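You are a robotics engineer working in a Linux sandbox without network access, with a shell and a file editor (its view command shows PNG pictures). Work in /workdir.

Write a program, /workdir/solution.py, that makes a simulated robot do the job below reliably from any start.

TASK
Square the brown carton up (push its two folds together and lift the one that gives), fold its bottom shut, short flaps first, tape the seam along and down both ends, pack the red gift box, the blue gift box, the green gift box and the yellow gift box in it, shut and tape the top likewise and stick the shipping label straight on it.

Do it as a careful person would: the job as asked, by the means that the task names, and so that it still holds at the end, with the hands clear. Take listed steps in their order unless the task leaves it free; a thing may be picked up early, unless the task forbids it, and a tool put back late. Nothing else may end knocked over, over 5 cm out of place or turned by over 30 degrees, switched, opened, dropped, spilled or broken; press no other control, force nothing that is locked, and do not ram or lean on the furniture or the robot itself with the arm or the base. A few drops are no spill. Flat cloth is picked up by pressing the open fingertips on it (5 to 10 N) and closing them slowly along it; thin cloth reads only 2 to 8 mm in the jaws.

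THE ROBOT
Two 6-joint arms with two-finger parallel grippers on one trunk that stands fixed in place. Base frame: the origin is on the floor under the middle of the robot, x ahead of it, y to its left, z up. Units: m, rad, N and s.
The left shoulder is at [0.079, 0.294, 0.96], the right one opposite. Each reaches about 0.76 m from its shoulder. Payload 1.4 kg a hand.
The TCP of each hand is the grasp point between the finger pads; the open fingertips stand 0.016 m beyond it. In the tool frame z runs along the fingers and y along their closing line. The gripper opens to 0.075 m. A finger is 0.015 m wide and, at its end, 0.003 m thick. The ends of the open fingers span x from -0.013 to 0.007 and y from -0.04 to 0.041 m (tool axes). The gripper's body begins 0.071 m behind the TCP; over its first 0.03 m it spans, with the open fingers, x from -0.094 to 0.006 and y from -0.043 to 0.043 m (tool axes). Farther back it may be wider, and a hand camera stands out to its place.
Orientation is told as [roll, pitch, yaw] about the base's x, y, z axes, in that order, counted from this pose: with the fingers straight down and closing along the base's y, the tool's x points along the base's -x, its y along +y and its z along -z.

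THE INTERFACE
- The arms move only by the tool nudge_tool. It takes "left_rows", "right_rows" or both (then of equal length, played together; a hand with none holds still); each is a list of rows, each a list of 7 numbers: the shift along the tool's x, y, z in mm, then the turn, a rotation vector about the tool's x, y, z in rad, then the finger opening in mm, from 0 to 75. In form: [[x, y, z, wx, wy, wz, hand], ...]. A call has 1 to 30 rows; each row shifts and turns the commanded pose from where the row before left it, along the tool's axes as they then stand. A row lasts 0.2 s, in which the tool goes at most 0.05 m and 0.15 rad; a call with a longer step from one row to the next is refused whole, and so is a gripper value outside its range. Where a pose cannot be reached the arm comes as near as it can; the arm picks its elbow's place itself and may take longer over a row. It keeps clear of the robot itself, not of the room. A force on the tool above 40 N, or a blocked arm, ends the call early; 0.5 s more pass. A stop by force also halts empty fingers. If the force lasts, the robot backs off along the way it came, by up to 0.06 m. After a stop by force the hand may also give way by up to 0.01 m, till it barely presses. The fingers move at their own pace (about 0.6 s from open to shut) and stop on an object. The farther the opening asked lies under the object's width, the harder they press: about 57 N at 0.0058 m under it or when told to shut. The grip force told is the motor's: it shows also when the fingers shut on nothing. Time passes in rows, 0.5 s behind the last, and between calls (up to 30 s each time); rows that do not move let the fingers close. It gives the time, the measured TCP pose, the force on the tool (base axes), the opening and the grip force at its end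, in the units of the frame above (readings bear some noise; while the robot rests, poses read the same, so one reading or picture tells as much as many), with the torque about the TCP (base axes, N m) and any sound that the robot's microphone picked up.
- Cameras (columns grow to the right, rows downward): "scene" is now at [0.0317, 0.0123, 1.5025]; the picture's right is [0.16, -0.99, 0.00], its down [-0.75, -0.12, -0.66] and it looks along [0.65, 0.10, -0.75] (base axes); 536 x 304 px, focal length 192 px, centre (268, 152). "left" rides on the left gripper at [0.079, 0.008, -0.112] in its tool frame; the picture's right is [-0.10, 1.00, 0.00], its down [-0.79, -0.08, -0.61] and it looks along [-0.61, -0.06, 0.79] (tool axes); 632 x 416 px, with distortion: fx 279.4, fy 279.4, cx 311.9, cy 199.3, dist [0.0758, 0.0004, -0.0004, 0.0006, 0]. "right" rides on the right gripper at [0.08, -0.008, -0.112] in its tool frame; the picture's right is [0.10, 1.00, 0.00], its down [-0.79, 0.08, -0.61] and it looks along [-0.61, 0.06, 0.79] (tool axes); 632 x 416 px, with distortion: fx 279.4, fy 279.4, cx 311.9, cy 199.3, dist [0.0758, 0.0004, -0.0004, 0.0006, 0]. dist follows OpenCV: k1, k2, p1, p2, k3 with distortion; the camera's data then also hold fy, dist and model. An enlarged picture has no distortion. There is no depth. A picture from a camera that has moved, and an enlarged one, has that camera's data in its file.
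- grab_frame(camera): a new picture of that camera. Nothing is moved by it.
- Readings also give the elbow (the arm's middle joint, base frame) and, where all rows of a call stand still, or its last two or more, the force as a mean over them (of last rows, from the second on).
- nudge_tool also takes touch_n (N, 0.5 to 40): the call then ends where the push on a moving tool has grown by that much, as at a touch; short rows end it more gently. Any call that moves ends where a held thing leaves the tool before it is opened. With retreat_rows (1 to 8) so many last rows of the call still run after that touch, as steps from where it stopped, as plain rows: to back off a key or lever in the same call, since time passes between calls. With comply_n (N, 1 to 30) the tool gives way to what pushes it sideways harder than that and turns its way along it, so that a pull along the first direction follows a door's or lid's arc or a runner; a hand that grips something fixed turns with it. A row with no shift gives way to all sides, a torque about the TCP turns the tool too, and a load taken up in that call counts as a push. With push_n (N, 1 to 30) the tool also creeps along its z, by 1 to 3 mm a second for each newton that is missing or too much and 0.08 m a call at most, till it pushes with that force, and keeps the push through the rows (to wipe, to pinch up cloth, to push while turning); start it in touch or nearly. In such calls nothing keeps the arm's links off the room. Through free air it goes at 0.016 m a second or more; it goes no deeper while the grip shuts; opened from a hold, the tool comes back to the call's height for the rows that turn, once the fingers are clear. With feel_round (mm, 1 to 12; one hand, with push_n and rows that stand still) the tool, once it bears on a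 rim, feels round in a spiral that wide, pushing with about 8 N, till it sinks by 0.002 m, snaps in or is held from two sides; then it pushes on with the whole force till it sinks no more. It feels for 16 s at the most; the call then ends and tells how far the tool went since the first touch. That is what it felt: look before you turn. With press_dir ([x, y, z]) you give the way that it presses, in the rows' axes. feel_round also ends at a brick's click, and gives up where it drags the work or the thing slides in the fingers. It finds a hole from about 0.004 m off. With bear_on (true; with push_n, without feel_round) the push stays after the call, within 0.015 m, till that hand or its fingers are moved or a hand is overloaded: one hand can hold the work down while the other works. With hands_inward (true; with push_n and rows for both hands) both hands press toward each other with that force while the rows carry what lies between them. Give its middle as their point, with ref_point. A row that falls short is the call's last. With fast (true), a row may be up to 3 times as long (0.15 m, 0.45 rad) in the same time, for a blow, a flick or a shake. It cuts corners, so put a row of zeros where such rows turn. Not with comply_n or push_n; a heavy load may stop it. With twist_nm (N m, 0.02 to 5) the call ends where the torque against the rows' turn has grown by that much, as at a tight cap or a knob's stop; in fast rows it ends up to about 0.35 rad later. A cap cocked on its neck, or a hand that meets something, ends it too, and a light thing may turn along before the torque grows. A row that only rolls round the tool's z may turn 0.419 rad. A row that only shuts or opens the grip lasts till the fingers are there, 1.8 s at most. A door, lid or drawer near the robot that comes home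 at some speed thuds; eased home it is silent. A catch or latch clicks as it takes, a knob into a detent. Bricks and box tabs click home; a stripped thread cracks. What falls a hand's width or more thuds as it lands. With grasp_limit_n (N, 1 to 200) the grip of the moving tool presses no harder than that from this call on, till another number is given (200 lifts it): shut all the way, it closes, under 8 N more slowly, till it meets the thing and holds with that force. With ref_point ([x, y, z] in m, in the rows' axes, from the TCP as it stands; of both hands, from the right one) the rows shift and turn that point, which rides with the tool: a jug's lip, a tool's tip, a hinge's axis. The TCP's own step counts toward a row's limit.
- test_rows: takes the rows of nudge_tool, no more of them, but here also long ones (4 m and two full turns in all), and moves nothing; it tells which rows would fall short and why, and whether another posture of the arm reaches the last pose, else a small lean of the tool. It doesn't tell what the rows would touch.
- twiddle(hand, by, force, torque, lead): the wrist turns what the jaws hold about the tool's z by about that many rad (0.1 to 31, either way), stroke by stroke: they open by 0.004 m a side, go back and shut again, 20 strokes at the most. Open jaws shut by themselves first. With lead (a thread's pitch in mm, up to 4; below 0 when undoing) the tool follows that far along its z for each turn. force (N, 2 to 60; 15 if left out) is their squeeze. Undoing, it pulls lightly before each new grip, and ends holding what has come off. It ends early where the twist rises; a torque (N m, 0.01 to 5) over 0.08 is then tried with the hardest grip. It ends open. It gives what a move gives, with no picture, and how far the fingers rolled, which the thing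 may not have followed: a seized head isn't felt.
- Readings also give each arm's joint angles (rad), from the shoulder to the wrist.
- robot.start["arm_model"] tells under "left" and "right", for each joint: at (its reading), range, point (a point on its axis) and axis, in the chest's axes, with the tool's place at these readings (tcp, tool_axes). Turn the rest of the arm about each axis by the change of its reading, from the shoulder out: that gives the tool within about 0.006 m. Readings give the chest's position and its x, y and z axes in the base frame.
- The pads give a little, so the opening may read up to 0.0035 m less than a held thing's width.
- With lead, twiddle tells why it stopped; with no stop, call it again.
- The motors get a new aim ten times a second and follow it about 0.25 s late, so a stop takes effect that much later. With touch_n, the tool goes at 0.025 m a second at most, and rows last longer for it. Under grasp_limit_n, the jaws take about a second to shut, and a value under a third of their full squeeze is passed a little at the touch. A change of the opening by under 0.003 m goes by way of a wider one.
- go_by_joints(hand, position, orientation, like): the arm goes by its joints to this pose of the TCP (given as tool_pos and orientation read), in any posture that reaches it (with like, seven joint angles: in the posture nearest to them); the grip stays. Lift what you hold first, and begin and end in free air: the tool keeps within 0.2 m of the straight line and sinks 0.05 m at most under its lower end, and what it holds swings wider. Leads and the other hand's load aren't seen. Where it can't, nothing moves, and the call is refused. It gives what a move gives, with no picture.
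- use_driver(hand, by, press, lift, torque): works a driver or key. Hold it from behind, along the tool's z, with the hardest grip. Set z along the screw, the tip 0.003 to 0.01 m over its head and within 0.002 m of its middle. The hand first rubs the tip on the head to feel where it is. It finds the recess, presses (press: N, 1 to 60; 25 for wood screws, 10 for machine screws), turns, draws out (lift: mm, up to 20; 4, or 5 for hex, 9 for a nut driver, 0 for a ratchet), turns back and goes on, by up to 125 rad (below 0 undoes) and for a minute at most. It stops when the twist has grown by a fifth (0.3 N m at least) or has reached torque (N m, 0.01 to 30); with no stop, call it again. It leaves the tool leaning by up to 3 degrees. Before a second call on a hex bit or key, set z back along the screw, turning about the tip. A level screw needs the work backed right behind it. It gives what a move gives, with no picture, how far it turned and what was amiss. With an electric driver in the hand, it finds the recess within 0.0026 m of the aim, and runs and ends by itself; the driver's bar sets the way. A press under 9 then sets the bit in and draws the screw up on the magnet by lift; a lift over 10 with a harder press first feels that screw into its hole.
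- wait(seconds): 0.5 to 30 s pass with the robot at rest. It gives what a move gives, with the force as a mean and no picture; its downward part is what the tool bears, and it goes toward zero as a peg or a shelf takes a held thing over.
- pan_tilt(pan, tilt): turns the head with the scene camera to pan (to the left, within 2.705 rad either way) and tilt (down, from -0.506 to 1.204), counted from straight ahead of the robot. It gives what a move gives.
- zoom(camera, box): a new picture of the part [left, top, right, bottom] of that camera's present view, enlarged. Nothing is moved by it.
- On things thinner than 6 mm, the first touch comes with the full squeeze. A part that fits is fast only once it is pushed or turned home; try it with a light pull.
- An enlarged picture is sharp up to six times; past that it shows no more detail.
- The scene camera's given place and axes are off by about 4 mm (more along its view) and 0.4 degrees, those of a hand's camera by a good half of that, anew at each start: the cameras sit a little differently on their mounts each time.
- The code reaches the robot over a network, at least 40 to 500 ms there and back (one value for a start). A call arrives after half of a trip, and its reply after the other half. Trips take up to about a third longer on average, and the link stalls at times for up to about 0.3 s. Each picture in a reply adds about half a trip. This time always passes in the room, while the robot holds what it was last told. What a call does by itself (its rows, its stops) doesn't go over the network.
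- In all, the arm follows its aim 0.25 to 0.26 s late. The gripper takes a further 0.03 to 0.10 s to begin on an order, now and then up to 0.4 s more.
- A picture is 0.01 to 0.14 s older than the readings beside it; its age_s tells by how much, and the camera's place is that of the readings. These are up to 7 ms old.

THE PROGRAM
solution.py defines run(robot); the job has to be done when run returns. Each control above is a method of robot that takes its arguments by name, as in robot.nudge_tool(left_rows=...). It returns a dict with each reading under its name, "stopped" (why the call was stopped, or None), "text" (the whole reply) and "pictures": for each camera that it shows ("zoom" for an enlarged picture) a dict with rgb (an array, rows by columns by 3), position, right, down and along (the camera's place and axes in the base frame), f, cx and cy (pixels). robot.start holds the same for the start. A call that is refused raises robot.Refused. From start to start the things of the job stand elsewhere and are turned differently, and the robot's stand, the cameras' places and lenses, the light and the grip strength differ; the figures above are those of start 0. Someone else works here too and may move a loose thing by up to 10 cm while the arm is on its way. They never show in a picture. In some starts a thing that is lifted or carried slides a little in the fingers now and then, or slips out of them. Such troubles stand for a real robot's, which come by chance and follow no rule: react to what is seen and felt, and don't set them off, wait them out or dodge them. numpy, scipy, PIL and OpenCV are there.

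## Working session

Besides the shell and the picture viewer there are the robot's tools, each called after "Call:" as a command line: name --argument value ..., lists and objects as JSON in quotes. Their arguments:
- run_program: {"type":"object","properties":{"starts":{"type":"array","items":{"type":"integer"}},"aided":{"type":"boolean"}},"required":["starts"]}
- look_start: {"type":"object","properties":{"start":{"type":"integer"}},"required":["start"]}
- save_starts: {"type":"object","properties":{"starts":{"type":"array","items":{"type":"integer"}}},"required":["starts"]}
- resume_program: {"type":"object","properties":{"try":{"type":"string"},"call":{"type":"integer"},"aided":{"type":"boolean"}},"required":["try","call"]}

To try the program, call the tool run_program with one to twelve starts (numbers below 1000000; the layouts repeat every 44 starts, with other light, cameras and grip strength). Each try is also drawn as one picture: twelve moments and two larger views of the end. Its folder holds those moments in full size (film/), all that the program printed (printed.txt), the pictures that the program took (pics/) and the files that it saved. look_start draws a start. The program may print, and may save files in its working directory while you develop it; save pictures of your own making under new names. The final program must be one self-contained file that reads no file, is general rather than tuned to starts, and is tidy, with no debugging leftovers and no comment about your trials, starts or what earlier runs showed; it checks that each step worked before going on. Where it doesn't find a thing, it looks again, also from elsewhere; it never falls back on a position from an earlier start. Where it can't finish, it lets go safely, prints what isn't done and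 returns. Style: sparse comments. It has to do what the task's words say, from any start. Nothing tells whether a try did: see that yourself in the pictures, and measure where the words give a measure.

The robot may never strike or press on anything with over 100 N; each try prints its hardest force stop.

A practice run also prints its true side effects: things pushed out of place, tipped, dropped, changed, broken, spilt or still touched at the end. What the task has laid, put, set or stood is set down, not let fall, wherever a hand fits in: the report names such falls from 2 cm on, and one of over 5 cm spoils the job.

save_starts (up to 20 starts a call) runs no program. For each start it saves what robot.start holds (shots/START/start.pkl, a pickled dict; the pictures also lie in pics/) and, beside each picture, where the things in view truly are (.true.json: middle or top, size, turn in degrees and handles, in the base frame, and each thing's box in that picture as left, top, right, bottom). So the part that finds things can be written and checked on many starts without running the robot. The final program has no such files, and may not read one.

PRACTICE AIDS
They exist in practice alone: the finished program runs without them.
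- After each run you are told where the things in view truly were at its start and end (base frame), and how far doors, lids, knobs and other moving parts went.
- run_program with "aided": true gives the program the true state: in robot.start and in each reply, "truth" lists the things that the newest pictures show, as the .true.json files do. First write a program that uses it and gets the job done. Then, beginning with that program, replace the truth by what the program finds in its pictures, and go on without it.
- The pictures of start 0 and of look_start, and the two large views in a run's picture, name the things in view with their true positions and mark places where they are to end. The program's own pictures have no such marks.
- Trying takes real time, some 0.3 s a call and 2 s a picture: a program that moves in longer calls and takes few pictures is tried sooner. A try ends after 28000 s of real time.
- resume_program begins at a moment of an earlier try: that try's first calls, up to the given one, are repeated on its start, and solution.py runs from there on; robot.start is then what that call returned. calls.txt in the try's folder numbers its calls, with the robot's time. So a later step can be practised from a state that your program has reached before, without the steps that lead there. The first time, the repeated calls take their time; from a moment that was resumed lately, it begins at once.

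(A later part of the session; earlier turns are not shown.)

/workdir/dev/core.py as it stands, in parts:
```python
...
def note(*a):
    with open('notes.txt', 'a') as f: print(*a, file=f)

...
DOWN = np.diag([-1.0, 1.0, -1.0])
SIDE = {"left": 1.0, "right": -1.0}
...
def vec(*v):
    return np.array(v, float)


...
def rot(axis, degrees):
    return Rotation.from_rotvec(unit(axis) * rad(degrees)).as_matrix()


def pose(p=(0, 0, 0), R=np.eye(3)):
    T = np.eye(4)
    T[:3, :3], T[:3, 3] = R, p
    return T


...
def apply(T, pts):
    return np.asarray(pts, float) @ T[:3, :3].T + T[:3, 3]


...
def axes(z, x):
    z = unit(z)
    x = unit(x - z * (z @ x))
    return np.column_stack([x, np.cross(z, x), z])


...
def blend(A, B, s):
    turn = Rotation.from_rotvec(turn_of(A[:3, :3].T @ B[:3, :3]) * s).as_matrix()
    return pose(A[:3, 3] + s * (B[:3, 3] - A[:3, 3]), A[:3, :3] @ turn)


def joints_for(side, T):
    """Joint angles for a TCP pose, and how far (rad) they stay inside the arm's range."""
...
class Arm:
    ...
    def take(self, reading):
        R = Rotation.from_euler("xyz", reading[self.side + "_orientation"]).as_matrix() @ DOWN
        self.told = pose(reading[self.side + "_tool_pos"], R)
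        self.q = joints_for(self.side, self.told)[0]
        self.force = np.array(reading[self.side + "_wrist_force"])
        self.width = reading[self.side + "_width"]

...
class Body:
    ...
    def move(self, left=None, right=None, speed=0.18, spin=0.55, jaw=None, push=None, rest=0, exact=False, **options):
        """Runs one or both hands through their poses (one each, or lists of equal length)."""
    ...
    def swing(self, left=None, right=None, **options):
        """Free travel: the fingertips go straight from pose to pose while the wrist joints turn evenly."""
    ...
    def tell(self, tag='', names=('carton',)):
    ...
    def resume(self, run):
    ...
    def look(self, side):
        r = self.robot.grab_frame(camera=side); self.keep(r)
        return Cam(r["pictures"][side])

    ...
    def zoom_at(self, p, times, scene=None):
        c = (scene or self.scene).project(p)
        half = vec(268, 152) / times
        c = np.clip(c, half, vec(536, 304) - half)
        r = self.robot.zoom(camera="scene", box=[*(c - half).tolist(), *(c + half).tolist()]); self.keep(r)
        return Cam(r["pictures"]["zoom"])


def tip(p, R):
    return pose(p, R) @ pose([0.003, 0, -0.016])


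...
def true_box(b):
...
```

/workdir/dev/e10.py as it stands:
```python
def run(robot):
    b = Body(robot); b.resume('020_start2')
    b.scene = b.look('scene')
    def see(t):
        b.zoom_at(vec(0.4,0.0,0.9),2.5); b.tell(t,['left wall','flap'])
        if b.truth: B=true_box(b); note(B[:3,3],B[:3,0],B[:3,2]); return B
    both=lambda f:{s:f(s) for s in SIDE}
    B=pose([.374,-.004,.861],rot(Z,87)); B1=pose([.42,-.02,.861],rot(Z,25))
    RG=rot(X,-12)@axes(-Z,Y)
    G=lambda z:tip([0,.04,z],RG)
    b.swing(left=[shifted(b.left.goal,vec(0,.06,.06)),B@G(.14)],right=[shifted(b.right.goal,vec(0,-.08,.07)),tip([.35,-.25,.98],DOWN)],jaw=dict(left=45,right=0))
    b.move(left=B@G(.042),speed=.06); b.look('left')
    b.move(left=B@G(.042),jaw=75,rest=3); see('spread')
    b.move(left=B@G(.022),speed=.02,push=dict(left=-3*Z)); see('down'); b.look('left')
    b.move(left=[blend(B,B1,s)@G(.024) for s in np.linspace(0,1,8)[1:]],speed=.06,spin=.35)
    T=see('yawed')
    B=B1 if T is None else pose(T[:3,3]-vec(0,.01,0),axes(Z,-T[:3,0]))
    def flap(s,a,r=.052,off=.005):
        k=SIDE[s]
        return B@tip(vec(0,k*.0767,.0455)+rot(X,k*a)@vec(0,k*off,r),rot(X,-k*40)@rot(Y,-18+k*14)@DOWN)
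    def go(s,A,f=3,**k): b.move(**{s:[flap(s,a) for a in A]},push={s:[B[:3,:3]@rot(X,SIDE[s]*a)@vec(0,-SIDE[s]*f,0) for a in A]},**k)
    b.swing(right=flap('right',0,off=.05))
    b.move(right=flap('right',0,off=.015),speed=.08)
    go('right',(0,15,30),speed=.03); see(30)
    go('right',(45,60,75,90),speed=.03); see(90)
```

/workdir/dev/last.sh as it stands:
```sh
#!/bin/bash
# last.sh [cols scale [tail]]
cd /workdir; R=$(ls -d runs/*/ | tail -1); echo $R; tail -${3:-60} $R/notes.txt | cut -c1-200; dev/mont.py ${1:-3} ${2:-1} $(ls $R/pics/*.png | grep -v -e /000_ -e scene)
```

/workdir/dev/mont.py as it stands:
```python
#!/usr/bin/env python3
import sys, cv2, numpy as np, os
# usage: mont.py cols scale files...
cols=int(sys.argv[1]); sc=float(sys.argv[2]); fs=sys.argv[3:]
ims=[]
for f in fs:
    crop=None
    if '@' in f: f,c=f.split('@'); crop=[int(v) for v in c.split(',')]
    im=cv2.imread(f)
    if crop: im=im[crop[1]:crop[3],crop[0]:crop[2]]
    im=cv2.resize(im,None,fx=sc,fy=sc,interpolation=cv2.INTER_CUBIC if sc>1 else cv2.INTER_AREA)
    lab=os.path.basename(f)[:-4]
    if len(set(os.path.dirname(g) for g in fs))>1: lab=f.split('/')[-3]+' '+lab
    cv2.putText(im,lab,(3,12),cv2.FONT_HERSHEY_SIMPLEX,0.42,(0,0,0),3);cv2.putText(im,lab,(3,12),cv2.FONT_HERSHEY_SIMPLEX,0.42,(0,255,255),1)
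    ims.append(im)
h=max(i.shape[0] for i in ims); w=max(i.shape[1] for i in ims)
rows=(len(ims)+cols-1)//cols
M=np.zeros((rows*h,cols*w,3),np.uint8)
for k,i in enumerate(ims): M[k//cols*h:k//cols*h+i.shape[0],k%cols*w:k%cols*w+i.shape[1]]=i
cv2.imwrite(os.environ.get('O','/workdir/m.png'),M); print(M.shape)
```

Call:
resume_program --try "020_start2" --call 47 --aided true

```text
start 2: the program ran to its end; ended at 142 s after 17 calls; force stops 0; side effects: parcel back is still touched; parcel left bottom is still touched; parcel right bottom is still touched; picture: runs/023_start2/film.png
truly, at the start (base frame, m): brown carton middle [0.36, 0.085, 0.742], turned -90.0 degrees; red gift box middle [0.539, 0.101, 0.756], turned 111.0 degrees; brown carton inside top [0.32, 0.085, 0.818], turned -90.0 degrees; blue gift box middle [0.543, 0.271, 0.756], turned -169.0 degrees; green gift box middle [0.304, 0.26, 0.756], turned -80.0 degrees; yellow gift box middle [0.408, 0.466, 0.756], turned -123.0 degrees; shipping label middle [0.58, -0.27, 0.815], turned -90.0 degrees; red tape gun middle [0.384, -0.381, 0.769], turned 10.0 degrees; brown carton left bottom flap middle [0.28, 0.12, 0.748], turned to 0.0 degrees (shut 90.0, open 0.0); brown carton left wall middle [0.36, 0.12, 0.748], turned to 2.0 degrees (shut 90.0, open 0.0); brown carton front bottom flap middle [0.276, 0.085, 0.742], turned to 0.0 degrees (shut 90.0, open 0.0); brown carton left top flap middle [0.44, 0.12, 0.748], turned to 0.0 degrees (shut 90.0, open 0.0); brown carton front top flap middle [0.444, 0.085, 0.742], turned to 0.0 degrees (shut 90.0, open 0.0); brown carton right bottom flap middle [0.28, -0.1, 0.744], turned to -0.0 degrees (shut 90.0, open 0.0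); brown carton right wall middle [0.36, -0.1, 0.744], turned to 2.0 degrees (shut 90.0, open 0.0); label feeder middle [0.606, -0.27, 0.777], turned -90.0 degrees
truly, at the end (base frame, m): brown carton middle [0.378, 0.048, 0.86], turned -147.0 degrees; red gift box middle [0.544, 0.101, 0.756], turned 117.0 degrees; blue gift box middle [0.543, 0.271, 0.756], turned -169.0 degrees; green gift box middle [0.304, 0.26, 0.756], turned -80.0 degrees; shipping label middle [0.58, -0.27, 0.815], turned -90.0 degrees; brown carton back bottom flap middle [0.471, -0.075, 0.945], turned to -2.4 degrees (shut 90.0, open 0.0); brown carton front bottom flap middle [0.376, 0.05, 0.944], turned to -2.0 degrees (shut 90.0, open 0.0); brown carton back wall middle [0.47, -0.074, 0.861], turned to 86.3 degrees (shut 90.0, open 0.0); brown carton right bottom flap middle [0.357, -0.054, 0.921], turned to 61.3 degrees (shut 90.0, open 0.0); brown carton left bottom flap middle [0.49, 0.029, 0.919], turned to 64.0 degrees (shut 90.0, open 0.0); brown carton right wall middle [0.331, -0.075, 0.861], turned to 93.7 degrees (shut 90.0, open 0.0); brown carton left wall middle [0.517, 0.049, 0.861], turned to 93.7 degrees (shut 90.0, open 0.0); brown carton back top flap middle [0.472, -0.077, 0.778], turned to -3.2 degrees (shut 90.0, open 0.0); brown carton front top flap middle [0.382, 0.041, 0.777], turned to 12.1 degrees (shut 90.0, open 0.0); brown carton right top flap middle [0.331, -0.075, 0.781], turned to -0.0 degrees (shut 90.0, open 0.0); brown carton left top flap middle [0.518, 0.048, 0.781], turned to 0.1 degrees (shut 90.0, open 0.0)
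truly, parts that move: brown carton left bottom flap turns from 90 (shut) to 0 (open) degrees: 0 at the start, 0 to 134.6 on the way, 64 at the end; brown carton left wall turns from 90 (shut) to 0 (open) degrees: 2 at the start, 2 to 93.9 on the way, 93.7 at the end; brown carton front bottom flap turns from 90 (shut) to 0 (open) degrees: 0 at the start, -3.1 to 0.4 on the way, -2 at the end; brown carton left top flap turns from 90 (shut) to 0 (open) degrees: 0 at the start, 0 to 0.1 on the way, 0.1 at the end; brown carton front top flap turns from 90 (shut) to 0 (open) degrees: 0 at the start, -1.2 to 12.1 on the way, 12.1 at the end; brown carton right bottom flap turns from 90 (shut) to 0 (open) degrees: -0 at the start, -0 to 129.9 on the way, 61.3 at the end; brown carton right wall turns from 90 (shut) to 0 (open) degrees: 2 at the start, 2 to 94.2 on the way, 93.7 at the end; brown carton back wall turns from 90 (shut) to 0 (open) degrees: 89.7 at the start, 85.8 to 89.9 on the way, 86.3 at the end
```

```bash
cd /workdir && dev/last.sh 4 0.7 50
```

```text
runs/023_start2/
resumed 105.9 105.9 [array([ 0.0001,  0.0001, -0.0004]), array([ 0.0002,  0.0001, -0.0001])]
 t113.6 l (325 -0 1016) e(-3 1 0)(0 0 -1) F(-3 4 -3) w45.2
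 t113.6 r (346 -250 996) e(-1 0 -0)(-0 1 1) F(0 1 1) w0.0
 t116.5 l (326 -1 915) e(-1 1 -3)(1 0 0) F(1 -1 -0) w45.2
 t119.5 l (329 -3 933) e(1 -2 15)(-1 -2 0) F(-0 2 8) w73.6
## spread bbf 0, fbf 0, ftf -1, lbf 66, lw 90, rbf 62, rtf -0
[ 0.3735 -0.0013  0.8612] [-0.0299 -0.9996  0.0012] [-0.0005 -0.0012 -1.    ]
 t122.2 l (329 -3 927) e(1 -2 29)(-2 -2 0) F(-1 3 21) w69.8
## down bbf 0, fbf 0, ftf -1, lbf 70, lw 90, rbf 65, rtf -0
[ 0.3735 -0.0013  0.8612] [-0.0299 -0.9996  0.0012] [-0.0005 -0.0012 -1.    ]
 t128.7 l (410 6 933) e(10 -17 34)(-6 -4 3) F(-3 1 9) w72.8
## yawed bbf -3, fbf -3, ftf -1, lbf 64, ltf 0, rbf 61, rtf -0
[ 0.4355 -0.0285  0.8613] [-0.8107 -0.5855  0.0018] [-0.0021 -0.0002 -1.    ]
 t132.5 r (506 -156 965) e(1 -3 -3)(-1 0 -0) F(-5 1 -1) w0.0
 t134.3 r (486 -124 965) e(1 1 -3)(-0 0 0) F(4 0 0) w0.0
 t136.8 r (467 -105 954) e(4 -10 -10)(-2 0 -1) F(6 -4 2) w0.0
## 30 bbf -3, btf -2, fbf -2, ftf 6, lbf 64, lw 94, rbf 61
[ 0.429  -0.02    0.8611] [-0.816  -0.5781  0.    ] [ 0.0009 -0.0014 -1.    ]
 t140.8 r (464 -93 915) e(19 -23 -7)(-4 -3 -3) F(2 -6 8) w0.0
## 90 bbf -2, btf -3, fbf -2, ftf 12, lbf 64, lw 94, rbf 61
[ 0.424  -0.013   0.8606] [-0.8193 -0.5734 -0.0003] [ 0.0062 -0.0083 -0.9999]
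(582, 1768, 3)
```

View /workdir/m.png

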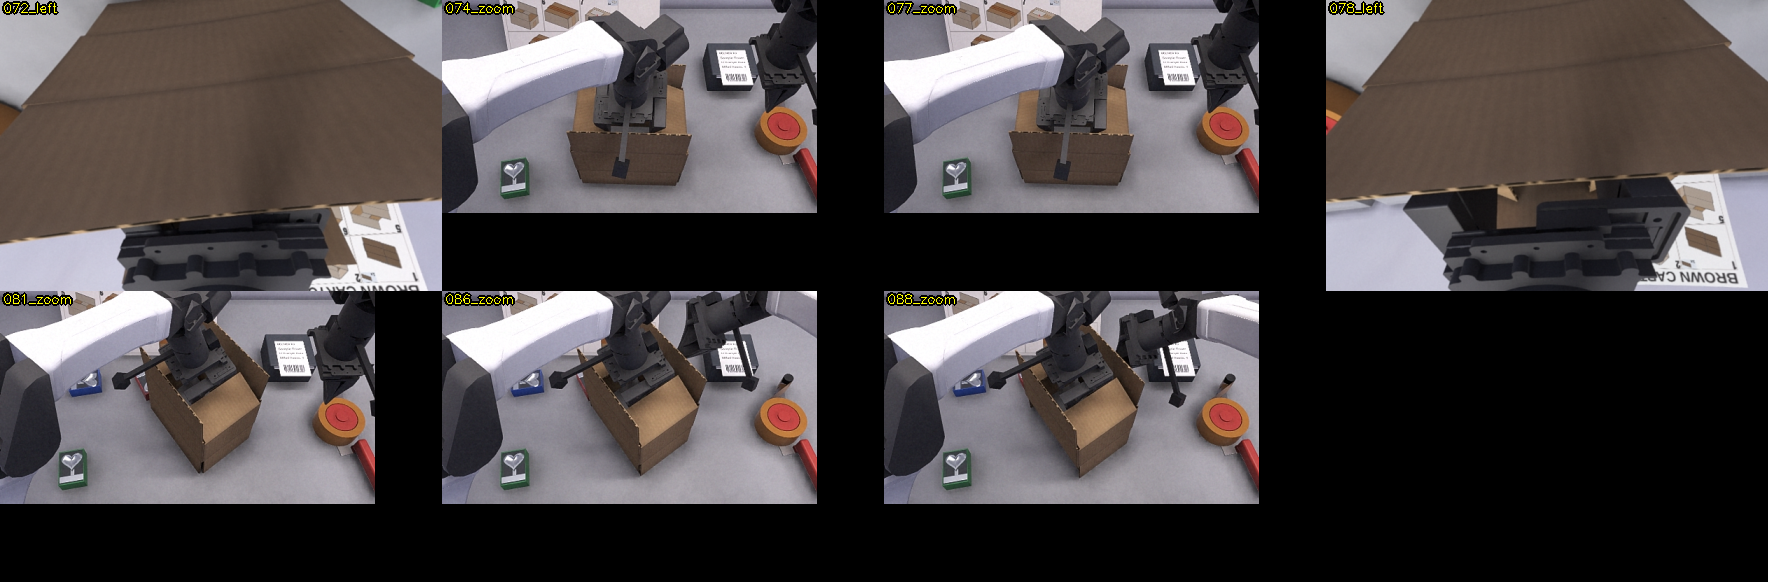

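```bash
cd /workdir && python3 - <<'E'
s=open('dev/e10.py').read()
a=s.index("    b.move(left=B@G(.042),speed"); e=s.index("    T=see('yawed')")
s=s[:a]+'''    b.move(left=B@G(.05),speed=.06)
    b.move(left=B@G(.05),jaw=60,rest=2); b.tell('spread',['bottom'])
    for z in (.04,.03,.02,.01):
        b.move(left=B@G(z),speed=.02,push=dict(left=-2*Z)); b.tell(z,['bottom'])
    b.move(left=B@G(.01)); see('down')
    b.move(left=[blend(B,B1,s)@G(.01) for s in np.linspace(0,1,8)[1:]],speed=.06,spin=.35)
'''+s[e:]
s=s.replace("B1=pose([.42,-.02","B1=pose([.41,-.02")
open('dev/e10.py','w').write(s)
E
cat dev/core.py dev/e10.py > solution.py && python3 dev/fake.py 020_start2 105.9 2>&1 | tail -2 | cut -c1-200
```

```text
dry ok
```

Call:
resume_program --try "020_start2" --call 47 --aided true

```text
start 2: the program ran to its end; ended at 144 s after 18 calls; force stops 0; side effects: parcel back is still touched; parcel left bottom is still touched; parcel right bottom is still touched; picture: runs/024_start2/film.png
truly, at the start (base frame, m): brown carton middle [0.36, 0.085, 0.742], turned -90.0 degrees; red gift box middle [0.539, 0.101, 0.756], turned 111.0 degrees; brown carton inside top [0.32, 0.085, 0.818], turned -90.0 degrees; blue gift box middle [0.543, 0.271, 0.756], turned -169.0 degrees; green gift box middle [0.304, 0.26, 0.756], turned -80.0 degrees; yellow gift box middle [0.408, 0.466, 0.756], turned -123.0 degrees; shipping label middle [0.58, -0.27, 0.815], turned -90.0 degrees; red tape gun middle [0.384, -0.381, 0.769], turned 10.0 degrees; brown carton left bottom flap middle [0.28, 0.12, 0.748], turned to 0.0 degrees (shut 90.0, open 0.0); brown carton left wall middle [0.36, 0.12, 0.748], turned to 2.0 degrees (shut 90.0, open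 0.0); brown carton front bottom flap middle [0.276, 0.085, 0.742], turned to 0.0 degrees (shut 90.0, open 0.0); brown carton left top flap middle [0.44, 0.12, 0.748], turned to 0.0 degrees (shut 90.0, open 0.0); brown carton front top flap middle [0.444, 0.085, 0.742], turned to 0.0 degrees (shut 90.0, open 0.0); brown carton right bottom flap middle [0.28, -0.1, 0.744], turned to -0.0 degrees (shut 90.0, open 0.0); brown carton right wall middle [0.36, -0.1, 0.744], turned to 2.0 degrees (shut 90.0, open 0.0); label feeder middle [0.606, -0.27, 0.777], turned -90.0 degrees
truly, at the end (base frame, m): brown carton middle [0.363, 0.074, 0.861], turned -155.0 degrees; brown carton inside top [0.396, 0.005, 0.901], turned -155.0 degrees; blue gift box middle [0.543, 0.271, 0.756], turned -169.0 degrees; green gift box middle [0.304, 0.26, 0.756], turned -80.0 degrees; shipping label middle [0.58, -0.27, 0.815], turned -90.0 degrees; brown carton back bottom flap middle [0.428, -0.064, 0.945], turned to 1.5 degrees (shut 90.0, open 0.0); brown carton back wall middle [0.429, -0.065, 0.861], turned to 90.1 degrees (shut 90.0, open 0.0); brown carton front bottom flap middle [0.363, 0.074, 0.945], turned to 0.4 degrees (shut 90.0, open 0.0); brown carton left bottom flap middle [0.463, 0.037, 0.897], turned to 100.1 degrees (shut 90.0, open 0.0); brown carton right bottom flap middle [0.329, -0.027, 0.899], turned to 96.2 degrees (shut 90.0, open 0.0); brown carton front top flap middle [0.364, 0.073, 0.778], turned to 2.1 degrees (shut 90.0, open 0.0); brown carton left wall middle [0.497, 0.053, 0.861], turned to 89.9 degrees (shut 90.0, open 0.0); brown carton right wall middle [0.295, -0.043, 0.861], turned to 89.9 degrees (shut 90.0, open 0.0); brown carton back top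 flap middle [0.429, -0.065, 0.778], turned to -0.1 degrees (shut 90.0, open 0.0); brown carton left top flap middle [0.497, 0.053, 0.781], turned to -0.0 degrees (shut 90.0, open 0.0); brown carton right top flap middle [0.295, -0.043, 0.782], turned to -0.0 degrees (shut 90.0, open 0.0)
truly, parts that move: brown carton left bottom flap turns from 90 (shut) to 0 (open) degrees: 0 at the start, 0 to 134.6 on the way, 100.1 at the end; brown carton left wall turns from 90 (shut) to 0 (open) degrees: 2 at the start, 2 to 90.4 on the way, 89.9 at the end; brown carton front bottom flap turns from 90 (shut) to 0 (open) degrees: 0 at the start, 0 to 0.4 on the way, 0.4 at the end; brown carton left top flap turns from 90 (shut) to 0 (open) degrees: 0 at the start, 0 to 0 on the way, -0 at the end; brown carton front top flap turns from 90 (shut) to 0 (open) degrees: 0 at the start, -0.6 to 2.1 on the way, 2.1 at the end; brown carton right bottom flap turns from 90 (shut) to 0 (open) degrees: -0 at the start, -0 to 129.9 on the way, 96.2 at the end; brown carton right wall turns from 90 (shut) to 0 (open) degrees: 2 at the start, 2 to 90.4 on the way, 89.9 at the end; brown carton back wall turns from 90 (shut) to 0 (open) degrees: 89.7 at the start, 89.6 to 90.1 on the way, 90.1 at the end
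```

```bash
cd /workdir && dev/last.sh 4 0.7 50
```

```text
runs/024_start2/
resumed 105.9 105.9 [array([ 0.0001,  0.0001, -0.0004]), array([ 0.0002,  0.0001, -0.0001])]
 t113.6 l (325 -0 1016) e(-3 1 0)(0 0 -1) F(-3 4 -3) w45.2
 t113.6 r (347 -250 997) e(-0 -0 1)(0 0 1) F(-0 1 1) w0.0
 t116.3 l (326 -0 921) e(-2 2 -5)(1 0 0) F(2 -3 -0) w45.2
 t118.0 l (328 -2 921) e(0 -0 -5)(0 -0 0) F(1 -2 0) w60.0
## spread bbf 0, fbf 0, lbf 81, rbf 78
 t119.6 l (326 0 911) e(-2 2 -5)(1 0 0) F(1 0 2) w59.8
## 0.04 bbf 0, fbf 0, lbf 82, rbf 79
 t121.2 l (326 0 904) e(-2 2 -2)(0 0 0) F(0 -0 4) w58.0
## 0.03 bbf 0, fbf 0, lbf 87, rbf 85
 t122.8 l (326 0 895) e(-2 2 -1)(0 -0 0) F(0 1 2) w57.4
## 0.02 bbf 0, fbf 0, lbf 94, rbf 92
 t124.4 l (326 0 884) e(-2 2 -2)(0 -0 0) F(0 1 3) w59.4
## 0.01 bbf 0, fbf 0, lbf 102, rbf 100
 t125.6 l (326 0 884) e(-2 2 -2)(0 -0 0) F(-1 2 1) w59.6
## down bbf 0, fbf 0, ftf -0, lbf 103, ltf -0, lw 90, rbf 100
[0.3727 0.0003 0.8612] [-0.0365 -0.9993 -0.0011] [ 0.0005  0.0011 -1.    ]
 t131.6 l (389 23 887) e(-1 1 1)(-0 0 0) F(-3 3 -1) w59.0
## yawed bbf 0, fbf 0, ftf -0, lbf 99, lw 90, rbf 97, rtf -0
[ 0.4094 -0.0165  0.8612] [-0.8958 -0.4444  0.0017] [-0.0019  0.0001 -1.    ]
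 t135.2 r (456 -156 964) e(-3 -4 -4)(-1 1 -0) F(0 1 1) w0.0
 t136.8 r (444 -121 967) e(0 -0 -1)(0 0 0) F(3 -1 1) w0.0
 t139.4 r (427 -92 955) e(-1 -4 -9)(-1 1 -0) F(5 -2 2) w0.0
## 30 bbf 4, fbf 0, ftf 1, lbf 100, ltf -0, lw 90, rbf 98
[ 0.403  -0.0077  0.865 ] [-0.9036 -0.4285 -0.    ] [ 0.0208 -0.0438 -0.9988]
 t143.5 r (426 -81 913) e(13 -22 -9)(-4 -0 -4) F(1 -8 9) w0.0
## 90 bbf 2, btf -0, fbf 0, ftf 2, lbf 100, lw 90, rbf 96
[0.396  0.0047 0.8612] [-0.9033 -0.4291  0.0002] [ 0.0001 -0.0005 -1.    ]
(213, 1500, 3)
```

View /workdir/m.png

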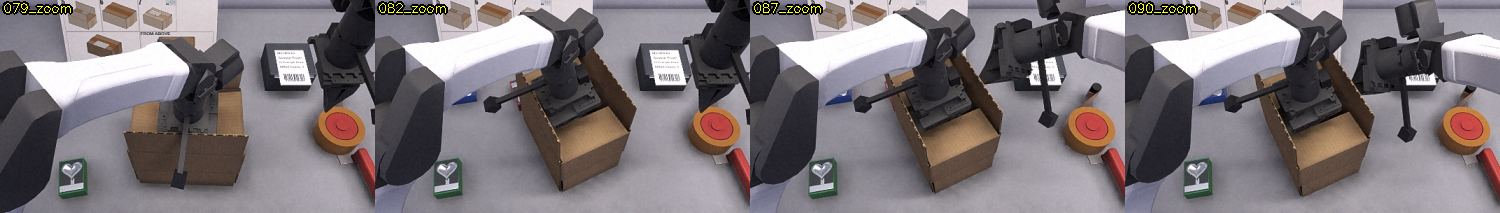

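```bash
cd /workdir && tail -12 runs/024_start2/calls.txt | tr '\n' ';'; cat > dev/e11.py <<'E'
def run(robot):
    b = Body(robot); b.resume('024_start2')
    b.scene = b.look('scene')
    def see(t):
        b.zoom_at(vec(0.4,0.0,0.9),2.5); b.tell(t,['left wall','flap'])
        if b.truth: B=true_box(b); note(B[:3,3],B[:3,0],B[:3,2]); return B
    B=pose([.41,-.02,.861],rot(Z,25)); RB=B[:3,:3]
    RG=rot(X,-12)@axes(-Z,Y)
    G=lambda z:tip([0,.04,z],RG)
    def flap(s,d,h,x=0):
        k=SIDE[s]
        return B@tip(vec(x,k*(.0767-d)-.005*(k<0),.0455+h),rot(X,-k*48)@rot(Y,-18+k*14)@DOWN)
    b.move(left=B@G(.02),right=flap('right',-.015,.056),speed=.05,push=dict(left=-5*Z))
    def go(P,hold,s='right',o='left'):
        k=SIDE[s]
        b.move(**{o:hold,s:[flap(s,d,h) for d,h,_,_ in P]},push={s:[RB@vec(0,-k*f,-g) for _,_,f,g in P],o:[RB@vec(0,k*f,-6) for _,_,f,g in P]},speed=.03)
    go([(0,.056,2,0),(.015,.056,3.5,0),(.03,.053,4,1)],B@G(.02)); see(30)
    go([(.045,.04,3.5,3),(.05,.02,2,5)],B@G(.02)); b.tell(60,['bottom'])
    go([(.05,0,0,7)],B@G(.02)); see(90)
    b.move(left=B@G(.02),jaw=30,rest=2); b.tell('free',['bottom'])
    b.move(left=B@G(.14),speed=.1)
    b.swing(left=[flap('left',-.03,.1),flap('left',-.015,.056)],jaw=0); see('round')
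    hold=b.right.goal
    k=1;s='left';o='right'
    P=[(0,.056,2,0),(.015,.056,3.5,0),(.03,.053,4,1),(.045,.04,3.5,3),(.05,.02,2,5),(.05,0,0,7)]
    b.move(**{o:hold,s:[flap(s,d,h) for d,h,_,_ in P]},push={s:[RB@vec(0,-k*f,-g) for _,_,f,g in P],o:[RB@vec(0,k*f,-8) for _,_,f,g in P]},speed=.03)
    see('both')
    b.now=robot.wait(seconds=6); b.tell('held',['bottom'])
    b.move(**{s:[flap(s,.045,.04),flap(s,0,.08)] for s in SIDE},speed=.06); see('rel')
E
cat dev/core.py dev/e11.py > solution.py && python3 dev/fake.py 024_start2 135.2 2>&1 | tail -2 | cut -c1-200
```

```text
54 122.8 s nudge_tool;55 124.4 s nudge_tool;56 125.6 s nudge_tool;57 126.1 s zoom;58 131.6 s nudge_tool;59 132.1 s zoom;60 135.2 s nudge_tool;61 136.8 s nudge_tool;62 139.4 s nudge_tool;63 139.8 s zoom;64 143.5 s nudge_tool;65 144.0 s zoom;    raise Trouble(f"the {s} hand cannot reach {worst[:3, 3]} {joints_for(s, worst)}")
<run_path>.Trouble: the left hand cannot reach [0.3904 0.0219 1.016 ] (array([ 0.7077,  0.7266,  0.663 ,  1.5609,  1.4846, -0.4185]), np.float64(-0.025897393196194107))
```

```bash
cd /workdir && cat >> dev/core.py <<'E'


def eased(side, T):
    """The pose itself, or the least pitched one with the same fingertip place that the arm can take."""
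    yaw = -SIDE[side] * joints_for(side, T)[0][0]
    end = apply(T, [-0.003, 0, 0.016])
    for angle in sorted(range(-60, 31, 3), key=abs):
        other = tip(end, rot(vec(-np.sin(yaw), np.cos(yaw), 0), angle) @ T[:3, :3])
        if joints_for(side, other)[1] > 0.06:
            return other
    return T
E
sed -i "s/b.move(left=B@G(.14),speed=.1)/b.move(left=[B@G(.08),eased('left',B@G(.14))],speed=.1)/; s/\[flap('left',-.03,.1),/[eased('left',flap('left',-.03,.1)),/; s/flap(s,0,.08)\]/eased(s,flap(s,0,.08))]/" dev/e11.py; cat dev/core.py dev/e11.py > solution.py && python3 dev/fake.py 024_start2 135.2 2>&1 | tail -2 | cut -c1-200
```

```text
dry ok
```

Call:
resume_program --try "024_start2" --call 60 --aided true

```text
start 2: the program ran to its end; ended at 173 s after 16 calls; force stops 0; side effects: none; picture: runs/025_start2/film.png
truly, at the start (base frame, m): brown carton middle [0.36, 0.085, 0.742], turned -90.0 degrees; red gift box middle [0.539, 0.101, 0.756], turned 111.0 degrees; brown carton inside top [0.32, 0.085, 0.818], turned -90.0 degrees; blue gift box middle [0.543, 0.271, 0.756], turned -169.0 degrees; green gift box middle [0.304, 0.26, 0.756], turned -80.0 degrees; yellow gift box middle [0.408, 0.466, 0.756], turned -123.0 degrees; shipping label middle [0.58, -0.27, 0.815], turned -90.0 degrees; red tape gun middle [0.384, -0.381, 0.769], turned 10.0 degrees; brown carton left bottom flap middle [0.28, 0.12, 0.748], turned to 0.0 degrees (shut 90.0, open 0.0); brown carton left wall middle [0.36, 0.12, 0.748], turned to 2.0 degrees (shut 90.0, open 0.0); brown carton front bottom flap middle [0.276, 0.085, 0.742], turned to 0.0 degrees (shut 90.0, open 0.0); brown carton left top flap middle [0.44, 0.12, 0.748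], turned to 0.0 degrees (shut 90.0, open 0.0); brown carton front top flap middle [0.444, 0.085, 0.742], turned to 0.0 degrees (shut 90.0, open 0.0); brown carton right bottom flap middle [0.28, -0.1, 0.744], turned to -0.0 degrees (shut 90.0, open 0.0); brown carton right wall middle [0.36, -0.1, 0.744], turned to 2.0 degrees (shut 90.0, open 0.0); label feeder middle [0.606, -0.27, 0.777], turned -90.0 degrees
truly, at the end (base frame, m): brown carton middle [0.367, 0.092, 0.861], turned -158.0 degrees; brown carton inside top [0.396, 0.021, 0.901], turned -158.0 degrees; blue gift box middle [0.543, 0.271, 0.756], turned -169.0 degrees; green gift box middle [0.304, 0.26, 0.756], turned -80.0 degrees; yellow gift box middle [0.408, 0.466, 0.756], turned -123.0 degrees; shipping label middle [0.58, -0.27, 0.815], turned -90.0 degrees; brown carton front bottom flap middle [0.369, 0.088, 0.945], turned to 7.0 degrees (shut 90.0, open 0.0); brown carton back bottom flap middle [0.422, -0.045, 0.945], turned to 8.8 degrees (shut 90.0, open 0.0); brown carton right bottom flap middle [0.326, -0.007, 0.911], turned to 77.9 degrees (shut 90.0, open 0.0); brown carton left bottom flap middle [0.464, 0.049, 0.909], turned to 80.7 degrees (shut 90.0, open 0.0); brown carton back wall middle [0.424, -0.051, 0.861], turned to 90.4 degrees (shut 90.0, open 0.0); brown carton right wall middle [0.292, -0.022, 0.861], turned to 89.6 degrees (shut 90.0, open 0.0); brown carton left wall middle [0.499, 0.063, 0.861], turned to 89.6 degrees (shut 90.0, open 0.0); brown carton front top flap middle [0.367, 0.092, 0.778], turned to 0.2 degrees (shut 90.0, open 0.0); brown carton back top flap middle [0.424, -0.05, 0.778], turned to 1.4 degrees (shut 90.0, open 0.0); brown carton right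 top flap middle [0.292, -0.021, 0.782], turned to -0.0 degrees (shut 90.0, open 0.0)
truly, parts that move: brown carton left bottom flap turns from 90 (shut) to 0 (open) degrees: 0 at the start, 0 to 134.6 on the way, 80.7 at the end; brown carton left wall turns from 90 (shut) to 0 (open) degrees: 2 at the start, 2 to 90.4 on the way, 89.6 at the end; brown carton front bottom flap turns from 90 (shut) to 0 (open) degrees: 0 at the start, 0 to 19.3 on the way, 7 at the end; brown carton left top flap turns from 90 (shut) to 0 (open) degrees: 0 at the start, 0 to 0 on the way, -0 at the end; brown carton front top flap turns from 90 (shut) to 0 (open) degrees: 0 at the start, -0.6 to 7 on the way, 0.2 at the end; brown carton right bottom flap turns from 90 (shut) to 0 (open) degrees: -0 at the start, -0 to 129.9 on the way, 77.9 at the end; brown carton right wall turns from 90 (shut) to 0 (open) degrees: 2 at the start, 2 to 90.4 on the way, 89.6 at the end; brown carton back wall turns from 90 (shut) to 0 (open) degrees: 89.7 at the start, 89.6 to 91.1 on the way, 90.4 at the end
```

```bash
cd /workdir && dev/last.sh 3 0.9 50
```

```text
runs/025_start2/
resumed 135.2 135.2 [array([0.0001, 0.0002, 0.    ]), array([-0.0001,  0.    ,  0.    ])]
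 t137.7 l (387 26 891) e(-4 4 -5)(0 1 -0) F(-2 2 -2) w58.8
 t137.7 r (444 -122 967) e(-1 -2 -3)(-0 1 -0) F(4 0 1) w0.0
 t140.5 l (384 28 893) e(-7 7 -3)(1 2 -1) F(-3 5 -2) w58.4
 t140.5 r (430 -85 967) e(4 -6 -0)(-0 -0 -1) F(5 -6 2) w0.0
## 30 bbf 12, fbf 0, ftf 1, lbf 97, ltf -0, lw 90, rbf 94, rtf -0
[ 0.4045 -0.0104  0.864 ] [-0.9048 -0.4258  0.0003] [ 0.0137 -0.0298 -0.9995]
 t143.7 l (382 36 893) e(-9 14 -3)(2 3 -1) F(-4 7 0) w58.2
 t143.7 r (426 -69 953) e(10 -7 19)(1 -2 -2) F(-2 -11 15) w0.0
## 60 bbf 29, fbf 0, lbf 96, rbf 93
 t145.5 l (380 41 893) e(-11 20 -4)(3 4 -1) F(0 4 1) w58.2
 t145.5 r (439 -70 932) e(23 -9 18)(1 -4 -3) F(1 -9 13) w0.0
## 90 bbf 25, btf -5, fbf 0, ftf 7, lbf 96, ltf -0, lw 90, rbf 92
[0.4009 0.0033 0.8611] [-0.9038 -0.4279  0.0001] [ 0.0013 -0.0029 -1.    ]
 t147.8 l (385 35 894) e(-6 13 -2)(2 2 -1) F(-0 1 -0) w30.2
## free bbf 10, fbf 0, lbf 81, rbf 80
 t150.0 l (394 27 1015) e(4 5 -0)(0 -0 -1) F(-1 1 -2) w30.2
 t155.4 l (363 73 984) e(1 0 11)(-2 -1 -0) F(0 2 5) w0.0
## round bbf 8, btf 0, fbf 2, lbf 80, lw 89, rbf 78, rtf -0
[0.3934 0.0216 0.8612] [-0.9192 -0.3939  0.0018] [-0.0011 -0.002  -1.    ]
 t161.3 l (399 2 954) e(10 -12 38)(-4 -4 0) F(-5 3 22) w0.0
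 t161.3 r (411 -80 872) e(-6 -20 -45)(-8 5 -4) F(-0 -2 1) w0.0
## both bbf 9, btf 9, fbf 16, lbf 81, lw 90, rbf 78, rtf -0
[0.3975 0.0151 0.861 ] [-0.9271 -0.3749  0.0001] [-0.0012  0.0028 -1.    ]
## held bbf 9, fbf 19, lbf 83, rbf 80
 t172.2 l (366 60 993) e(-3 2 -5)(0 1 -0) F(-0 -1 -1) w0.0
 t172.2 r (439 -107 992) e(1 -1 -2)(-0 -0 -0) F(-4 0 -1) w0.0
## rel bbf 9, btf 1, fbf 7, ftf 0, lbf 81, lw 90, rbf 78
[0.3955 0.0206 0.8612] [-0.9271 -0.3748  0.0002] [ 0.0001 -0.0007 -1.    ]
(548, 1446, 3)
```

View /workdir/m.png

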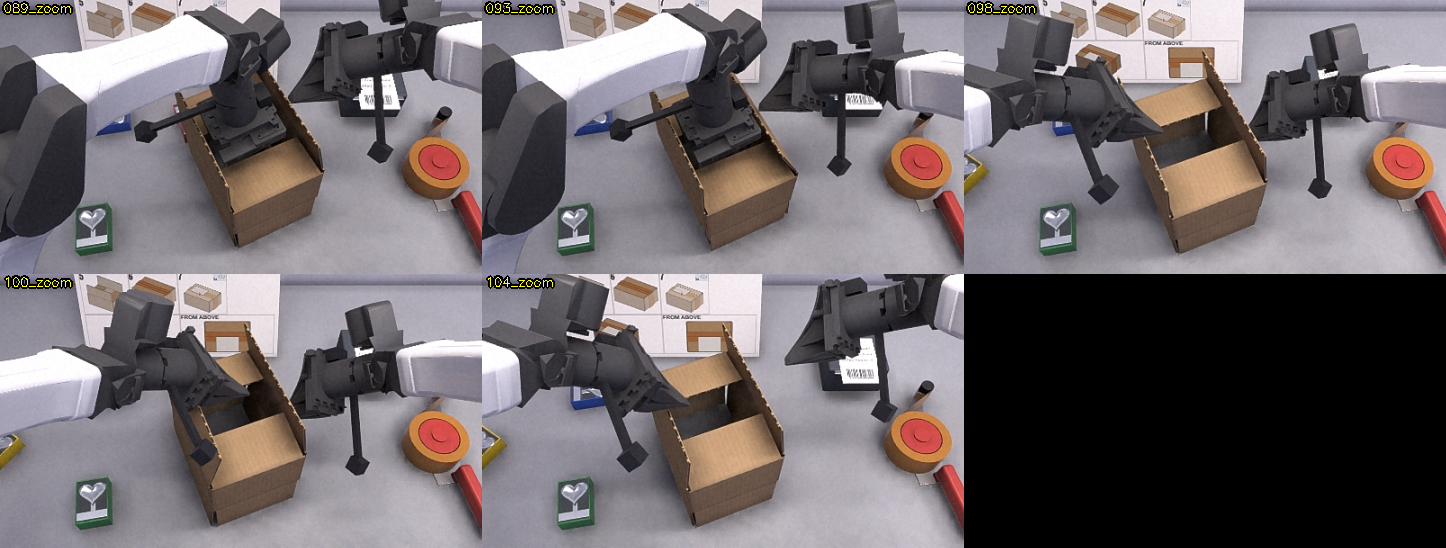

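```bash
cd /workdir && cat > dev/e11.py <<'E'
def run(robot):
    b = Body(robot); b.resume('024_start2')
    b.scene = b.look('scene')
    def see(t):
        b.zoom_at(vec(0.4,0.0,0.9),2.5); b.tell(t,['left wall','flap'])
        if b.truth: B=true_box(b); note(B[:3,3],B[:3,0],B[:3,2]); return B
    B=pose([.41,-.02,.861],rot(Z,25)); RB=B[:3,:3]
    G=lambda z,t=28:pose([0,.044,z+.02],rot(X,-t))@tip([0,0,-.02],axes(-Z,Y))
    def flap(s,d,h,x=0):
        k=SIDE[s]
        return B@tip(vec(x,k*(.0767-d)-.005*(k<0),.0455+h),rot(X,-k*45)@rot(Y,-18+k*14)@DOWN)
    hold=B@G(.022)
    b.move(left=hold,right=flap('right',-.02,.056),speed=.05,push=dict(left=-5*Z)); see('lean')
    def go(P,hold,s='right',o='left'):
        k=SIDE[s]
        b.move(**{o:hold,s:[flap(s,d,h) for d,h,_,_ in P]},push={s:[RB@vec(0,-k*f,-g) for _,_,f,g in P],o:[RB@vec(0,k*f,-7) for _,_,f,g in P]},speed=.03)
    go([(0,.056,2,0),(.015,.056,4,0),(.03,.056,5,0)],hold); b.tell(30,['bottom'])
    go([(.05,.052,5,2)],hold); see(45)
    go([(.055,.025,3,5)],hold); b.tell(60,['bottom'])
    go([(.05,0,0,7)],hold); see(90)
    b.move(left=B@G(.022,12),jaw=30,rest=2); b.tell('free',['bottom'])
    b.move(left=[B@G(.08,12),eased('left',B@G(.14,12))],speed=.1)
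    b.swing(left=[eased('left',flap('left',-.05,.1)),flap('left',-.03,.056)],jaw=0); see('round')
    hold=b.right.goal
    go([(0,.056,2,0),(.015,.056,4,0),(.03,.056,5,0),(.05,.052,5,2)],hold,'left','right'); see(45)
    go([(.055,.025,3,5),(.05,0,0,7)],hold,'left','right')
    see('both')
    b.now=robot.wait(seconds=6); b.tell('held',['bottom'])
    b.move(**{s:[flap(s,.045,.04),eased(s,flap(s,0,.08))] for s in SIDE},speed=.06); see('rel')
E
cat dev/core.py dev/e11.py > solution.py && python3 dev/fake.py 024_start2 135.2 2>&1 | tail -2 | cut -c1-200
```

```text
dry ok
```

Call:
resume_program --try "024_start2" --call 60 --aided true

```text
start 2: the program ran to its end; ended at 180 s after 20 calls; force stops 0; side effects: parcel back bottom is still touched; parcel front bottom is still touched; picture: runs/026_start2/film.png
truly, at the start (base frame, m): brown carton middle [0.36, 0.085, 0.742], turned -90.0 degrees; red gift box middle [0.539, 0.101, 0.756], turned 111.0 degrees; brown carton inside top [0.32, 0.085, 0.818], turned -90.0 degrees; blue gift box middle [0.543, 0.271, 0.756], turned -169.0 degrees; green gift box middle [0.304, 0.26, 0.756], turned -80.0 degrees; yellow gift box middle [0.408, 0.466, 0.756], turned -123.0 degrees; shipping label middle [0.58, -0.27, 0.815], turned -90.0 degrees; red tape gun middle [0.384, -0.381, 0.769], turned 10.0 degrees; brown carton left bottom flap middle [0.28, 0.12, 0.748], turned to 0.0 degrees (shut 90.0, open 0.0); brown carton left wall middle [0.36, 0.12, 0.748], turned to 2.0 degrees (shut 90.0, open 0.0); brown carton front bottom flap middle [0.276, 0.085, 0.742], turned to 0.0 degrees (shut 90.0, open 0.0); brown carton left top flap middle [0.44, 0.12, 0.748], turned to 0.0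 degrees (shut 90.0, open 0.0); brown carton front top flap middle [0.444, 0.085, 0.742], turned to 0.0 degrees (shut 90.0, open 0.0); brown carton right bottom flap middle [0.28, -0.1, 0.744], turned to -0.0 degrees (shut 90.0, open 0.0); brown carton right wall middle [0.36, -0.1, 0.744], turned to 2.0 degrees (shut 90.0, open 0.0); label feeder middle [0.606, -0.27, 0.777], turned -90.0 degrees
truly, at the end (base frame, m): brown carton middle [0.412, 0.064, 0.878], turned -165.0 degrees; red gift box middle [0.549, 0.104, 0.756], turned 113.0 degrees; brown carton inside top [0.425, -0.012, 0.917], turned -165.0 degrees; blue gift box middle [0.543, 0.271, 0.756], turned -169.0 degrees; green gift box middle [0.304, 0.26, 0.756], turned -80.0 degrees; yellow gift box middle [0.408, 0.466, 0.756], turned -123.0 degrees; shipping label middle [0.58, -0.27, 0.815], turned -90.0 degrees; brown carton back bottom flap middle [0.434, -0.088, 0.961], turned to 1.9 degrees (shut 90.0, open 0.0); brown carton front bottom flap middle [0.4, 0.054, 0.96], turned to 10.5 degrees (shut 90.0, open 0.0); brown carton back wall middle [0.448, -0.086, 0.878], turned to 91.2 degrees (shut 90.0, open 0.0); brown carton right bottom flap middle [0.351, -0.032, 0.915], turned to 77.9 degrees (shut 90.0, open 0.0); brown carton left bottom flap middle [0.493, 0.006, 0.938], turned to 80.9 degrees (shut 90.0, open 0.0); brown carton right wall middle [0.323, -0.039, 0.859], turned to 88.8 degrees (shut 90.0, open 0.0); brown carton back top flap middle [0.461, -0.082, 0.796], turned to 1.4 degrees (shut 90.0, open 0.0); brown carton front top flap middle [0.426, 0.067, 0.795], turned to -0.6 degrees (shut 90.0, open 0.0); brown carton right top flap middle [0.336, -0.036, 0.78], turned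 to 0.0 degrees (shut 90.0, open 0.0)
truly, parts that move: brown carton left bottom flap turns from 90 (shut) to 0 (open) degrees: 0 at the start, 0 to 107 on the way, 80.9 at the end; brown carton left wall turns from 90 (shut) to 0 (open) degrees: 2 at the start, 2 to 91.2 on the way, 88.8 at the end; brown carton front bottom flap turns from 90 (shut) to 0 (open) degrees: 0 at the start, -2.5 to 20.5 on the way, 10.5 at the end; brown carton left top flap turns from 90 (shut) to 0 (open) degrees: 0 at the start, 0 to 0 on the way, -0 at the end; brown carton front top flap turns from 90 (shut) to 0 (open) degrees: 0 at the start, -1.4 to 13.6 on the way, -0.6 at the end; brown carton right bottom flap turns from 90 (shut) to 0 (open) degrees: -0 at the start, -0 to 104.3 on the way, 77.9 at the end; brown carton right wall turns from 90 (shut) to 0 (open) degrees: 2 at the start, 2 to 91.3 on the way, 88.8 at the end; brown carton back bottom flap turns from 90 (shut) to 0 (open) degrees: 0 at the start, -1.7 to 12.1 on the way, 1.9 at the end
```

```bash
cd /workdir && dev/last.sh 4 0.8 50
```

```text
runs/026_start2/
resumed 135.2 135.2 [array([0.0001, 0.0002, 0.    ]), array([-0.0001,  0.    ,  0.    ])]
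 t137.9 l (379 37 879) e(-13 17 -20)(4 3 0) F(3 -1 2) w59.6
 t137.9 r (446 -126 969) e(-0 -1 -2)(-0 1 0) F(4 0 1) w0.0
## lean bbf 0, btf 1, fbf -2, ftf 0, lbf 106, ltf -0, lw 89, rbf 104, rtf -0
[ 0.3982 -0.0037  0.8646] [-0.8971 -0.4418 -0.    ] [ 0.0182 -0.0369 -0.9992]
 t141.5 l (383 25 882) e(-9 4 -17)(1 2 -1) F(1 1 0) w59.6
 t141.5 r (419 -75 973) e(-7 5 2)(1 1 1) F(4 -4 1) w0.0
## 30 bbf 5, fbf 0, lbf 107, rbf 104
 t143.3 l (384 26 881) e(-8 6 -17)(1 2 -1) F(1 2 1) w59.6
 t143.3 r (419 -63 970) e(2 -2 3)(0 0 -0) F(4 -5 4) w0.0
## 45 bbf 12, btf 1, fbf 3, ftf 4, lbf 107, ltf -0, lw 91, rbf 104
[0.3941 0.0083 0.8681] [-0.9001 -0.4356 -0.0007] [ 0.0439 -0.0893 -0.995 ]
 t145.9 l (383 28 880) e(-9 8 -19)(2 2 -1) F(2 2 2) w59.4
 t145.9 r (417 -70 922) e(2 -15 -19)(-3 2 -3) F(3 -7 4) w0.0
## 60 bbf 1, fbf 6, lbf 106, rbf 103
 t147.8 l (383 30 879) e(-9 10 -19)(2 3 -1) F(2 0 3) w58.8
 t147.8 r (419 -72 910) e(2 -11 -5)(-1 1 -1) F(-1 -4 10) w0.0
## 90 bbf 1, btf 1, fbf 2, ftf 14, lbf 104, ltf -0, lw 91, rbf 102
[0.3902 0.0182 0.8603] [-0.8983 -0.4394 -0.0006] [ 0.0067 -0.0123 -0.9999]
 t150.5 l (388 25 900) e(-3 4 1)(1 0 -0) F(-3 3 -1) w29.6
## free bbf -2, fbf 1, lbf 81, rbf 78
 t152.8 l (391 23 1024) e(1 1 8)(-0 -1 -0) F(-3 3 -3) w29.6
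 t158.4 l (358 79 994) e(2 -7 21)(-3 -2 -1) F(-3 3 9) w0.0
## round bbf -1, btf 2, fbf 15, lbf 81, lw 89, rbf 78, rtf -0
[0.3965 0.018  0.8612] [-0.9112 -0.412   0.001 ] [-0.0006 -0.0011 -1.    ]
 t163.2 l (416 6 1026) e(27 -7 58)(-7 -9 1) F(-6 12 11) w0.0
 t163.2 r (398 -93 861) e(-19 -34 -56)(-8 8 -4) F(2 -11 -0) w0.0
## 45 bbf 12, btf 9, fbf 18, lbf 82, lw 89, rbf 79, rtf -0
[ 0.4274 -0.0018  0.8826] [-0.9983  0.0291  0.0508] [-0.0315  0.4661 -0.8842]
 t167.5 l (421 -8 1019) e(32 -23 106)(-14 -14 -1) F(-0 3 4) w0.0
 t167.5 r (400 -109 852) e(-17 -50 -66)(-11 10 -6) F(-1 -3 -1) w0.0
   > stopped in row 10 (left hand): the arm was blocked; the commanded pose is now the measured one
## both bbf 11, btf 5, fbf 20, lbf 84, lw 89, rbf 80, rtf 0
[ 0.4394 -0.0089  0.8809] [-0.9963  0.086   0.0039] [ 0.0415  0.519  -0.8537]
## held bbf 10, fbf 20, lbf 84, rbf 80
 t179.5 l (372 57 994) e(3 -1 -3)(1 0 -0) F(3 -1 1) w0.0
 t179.5 r (438 -106 987) e(0 1 -8)(-0 1 0) F(-2 -0 -1) w0.0
## rel bbf 2, btf 1, fbf 11, ftf -1, lbf 81, lw 89, rbf 78
[ 0.4304 -0.011   0.8779] [-0.9555 -0.2412 -0.1697] [ 0.1653  0.0384 -0.9855]
(486, 1716, 3)
```

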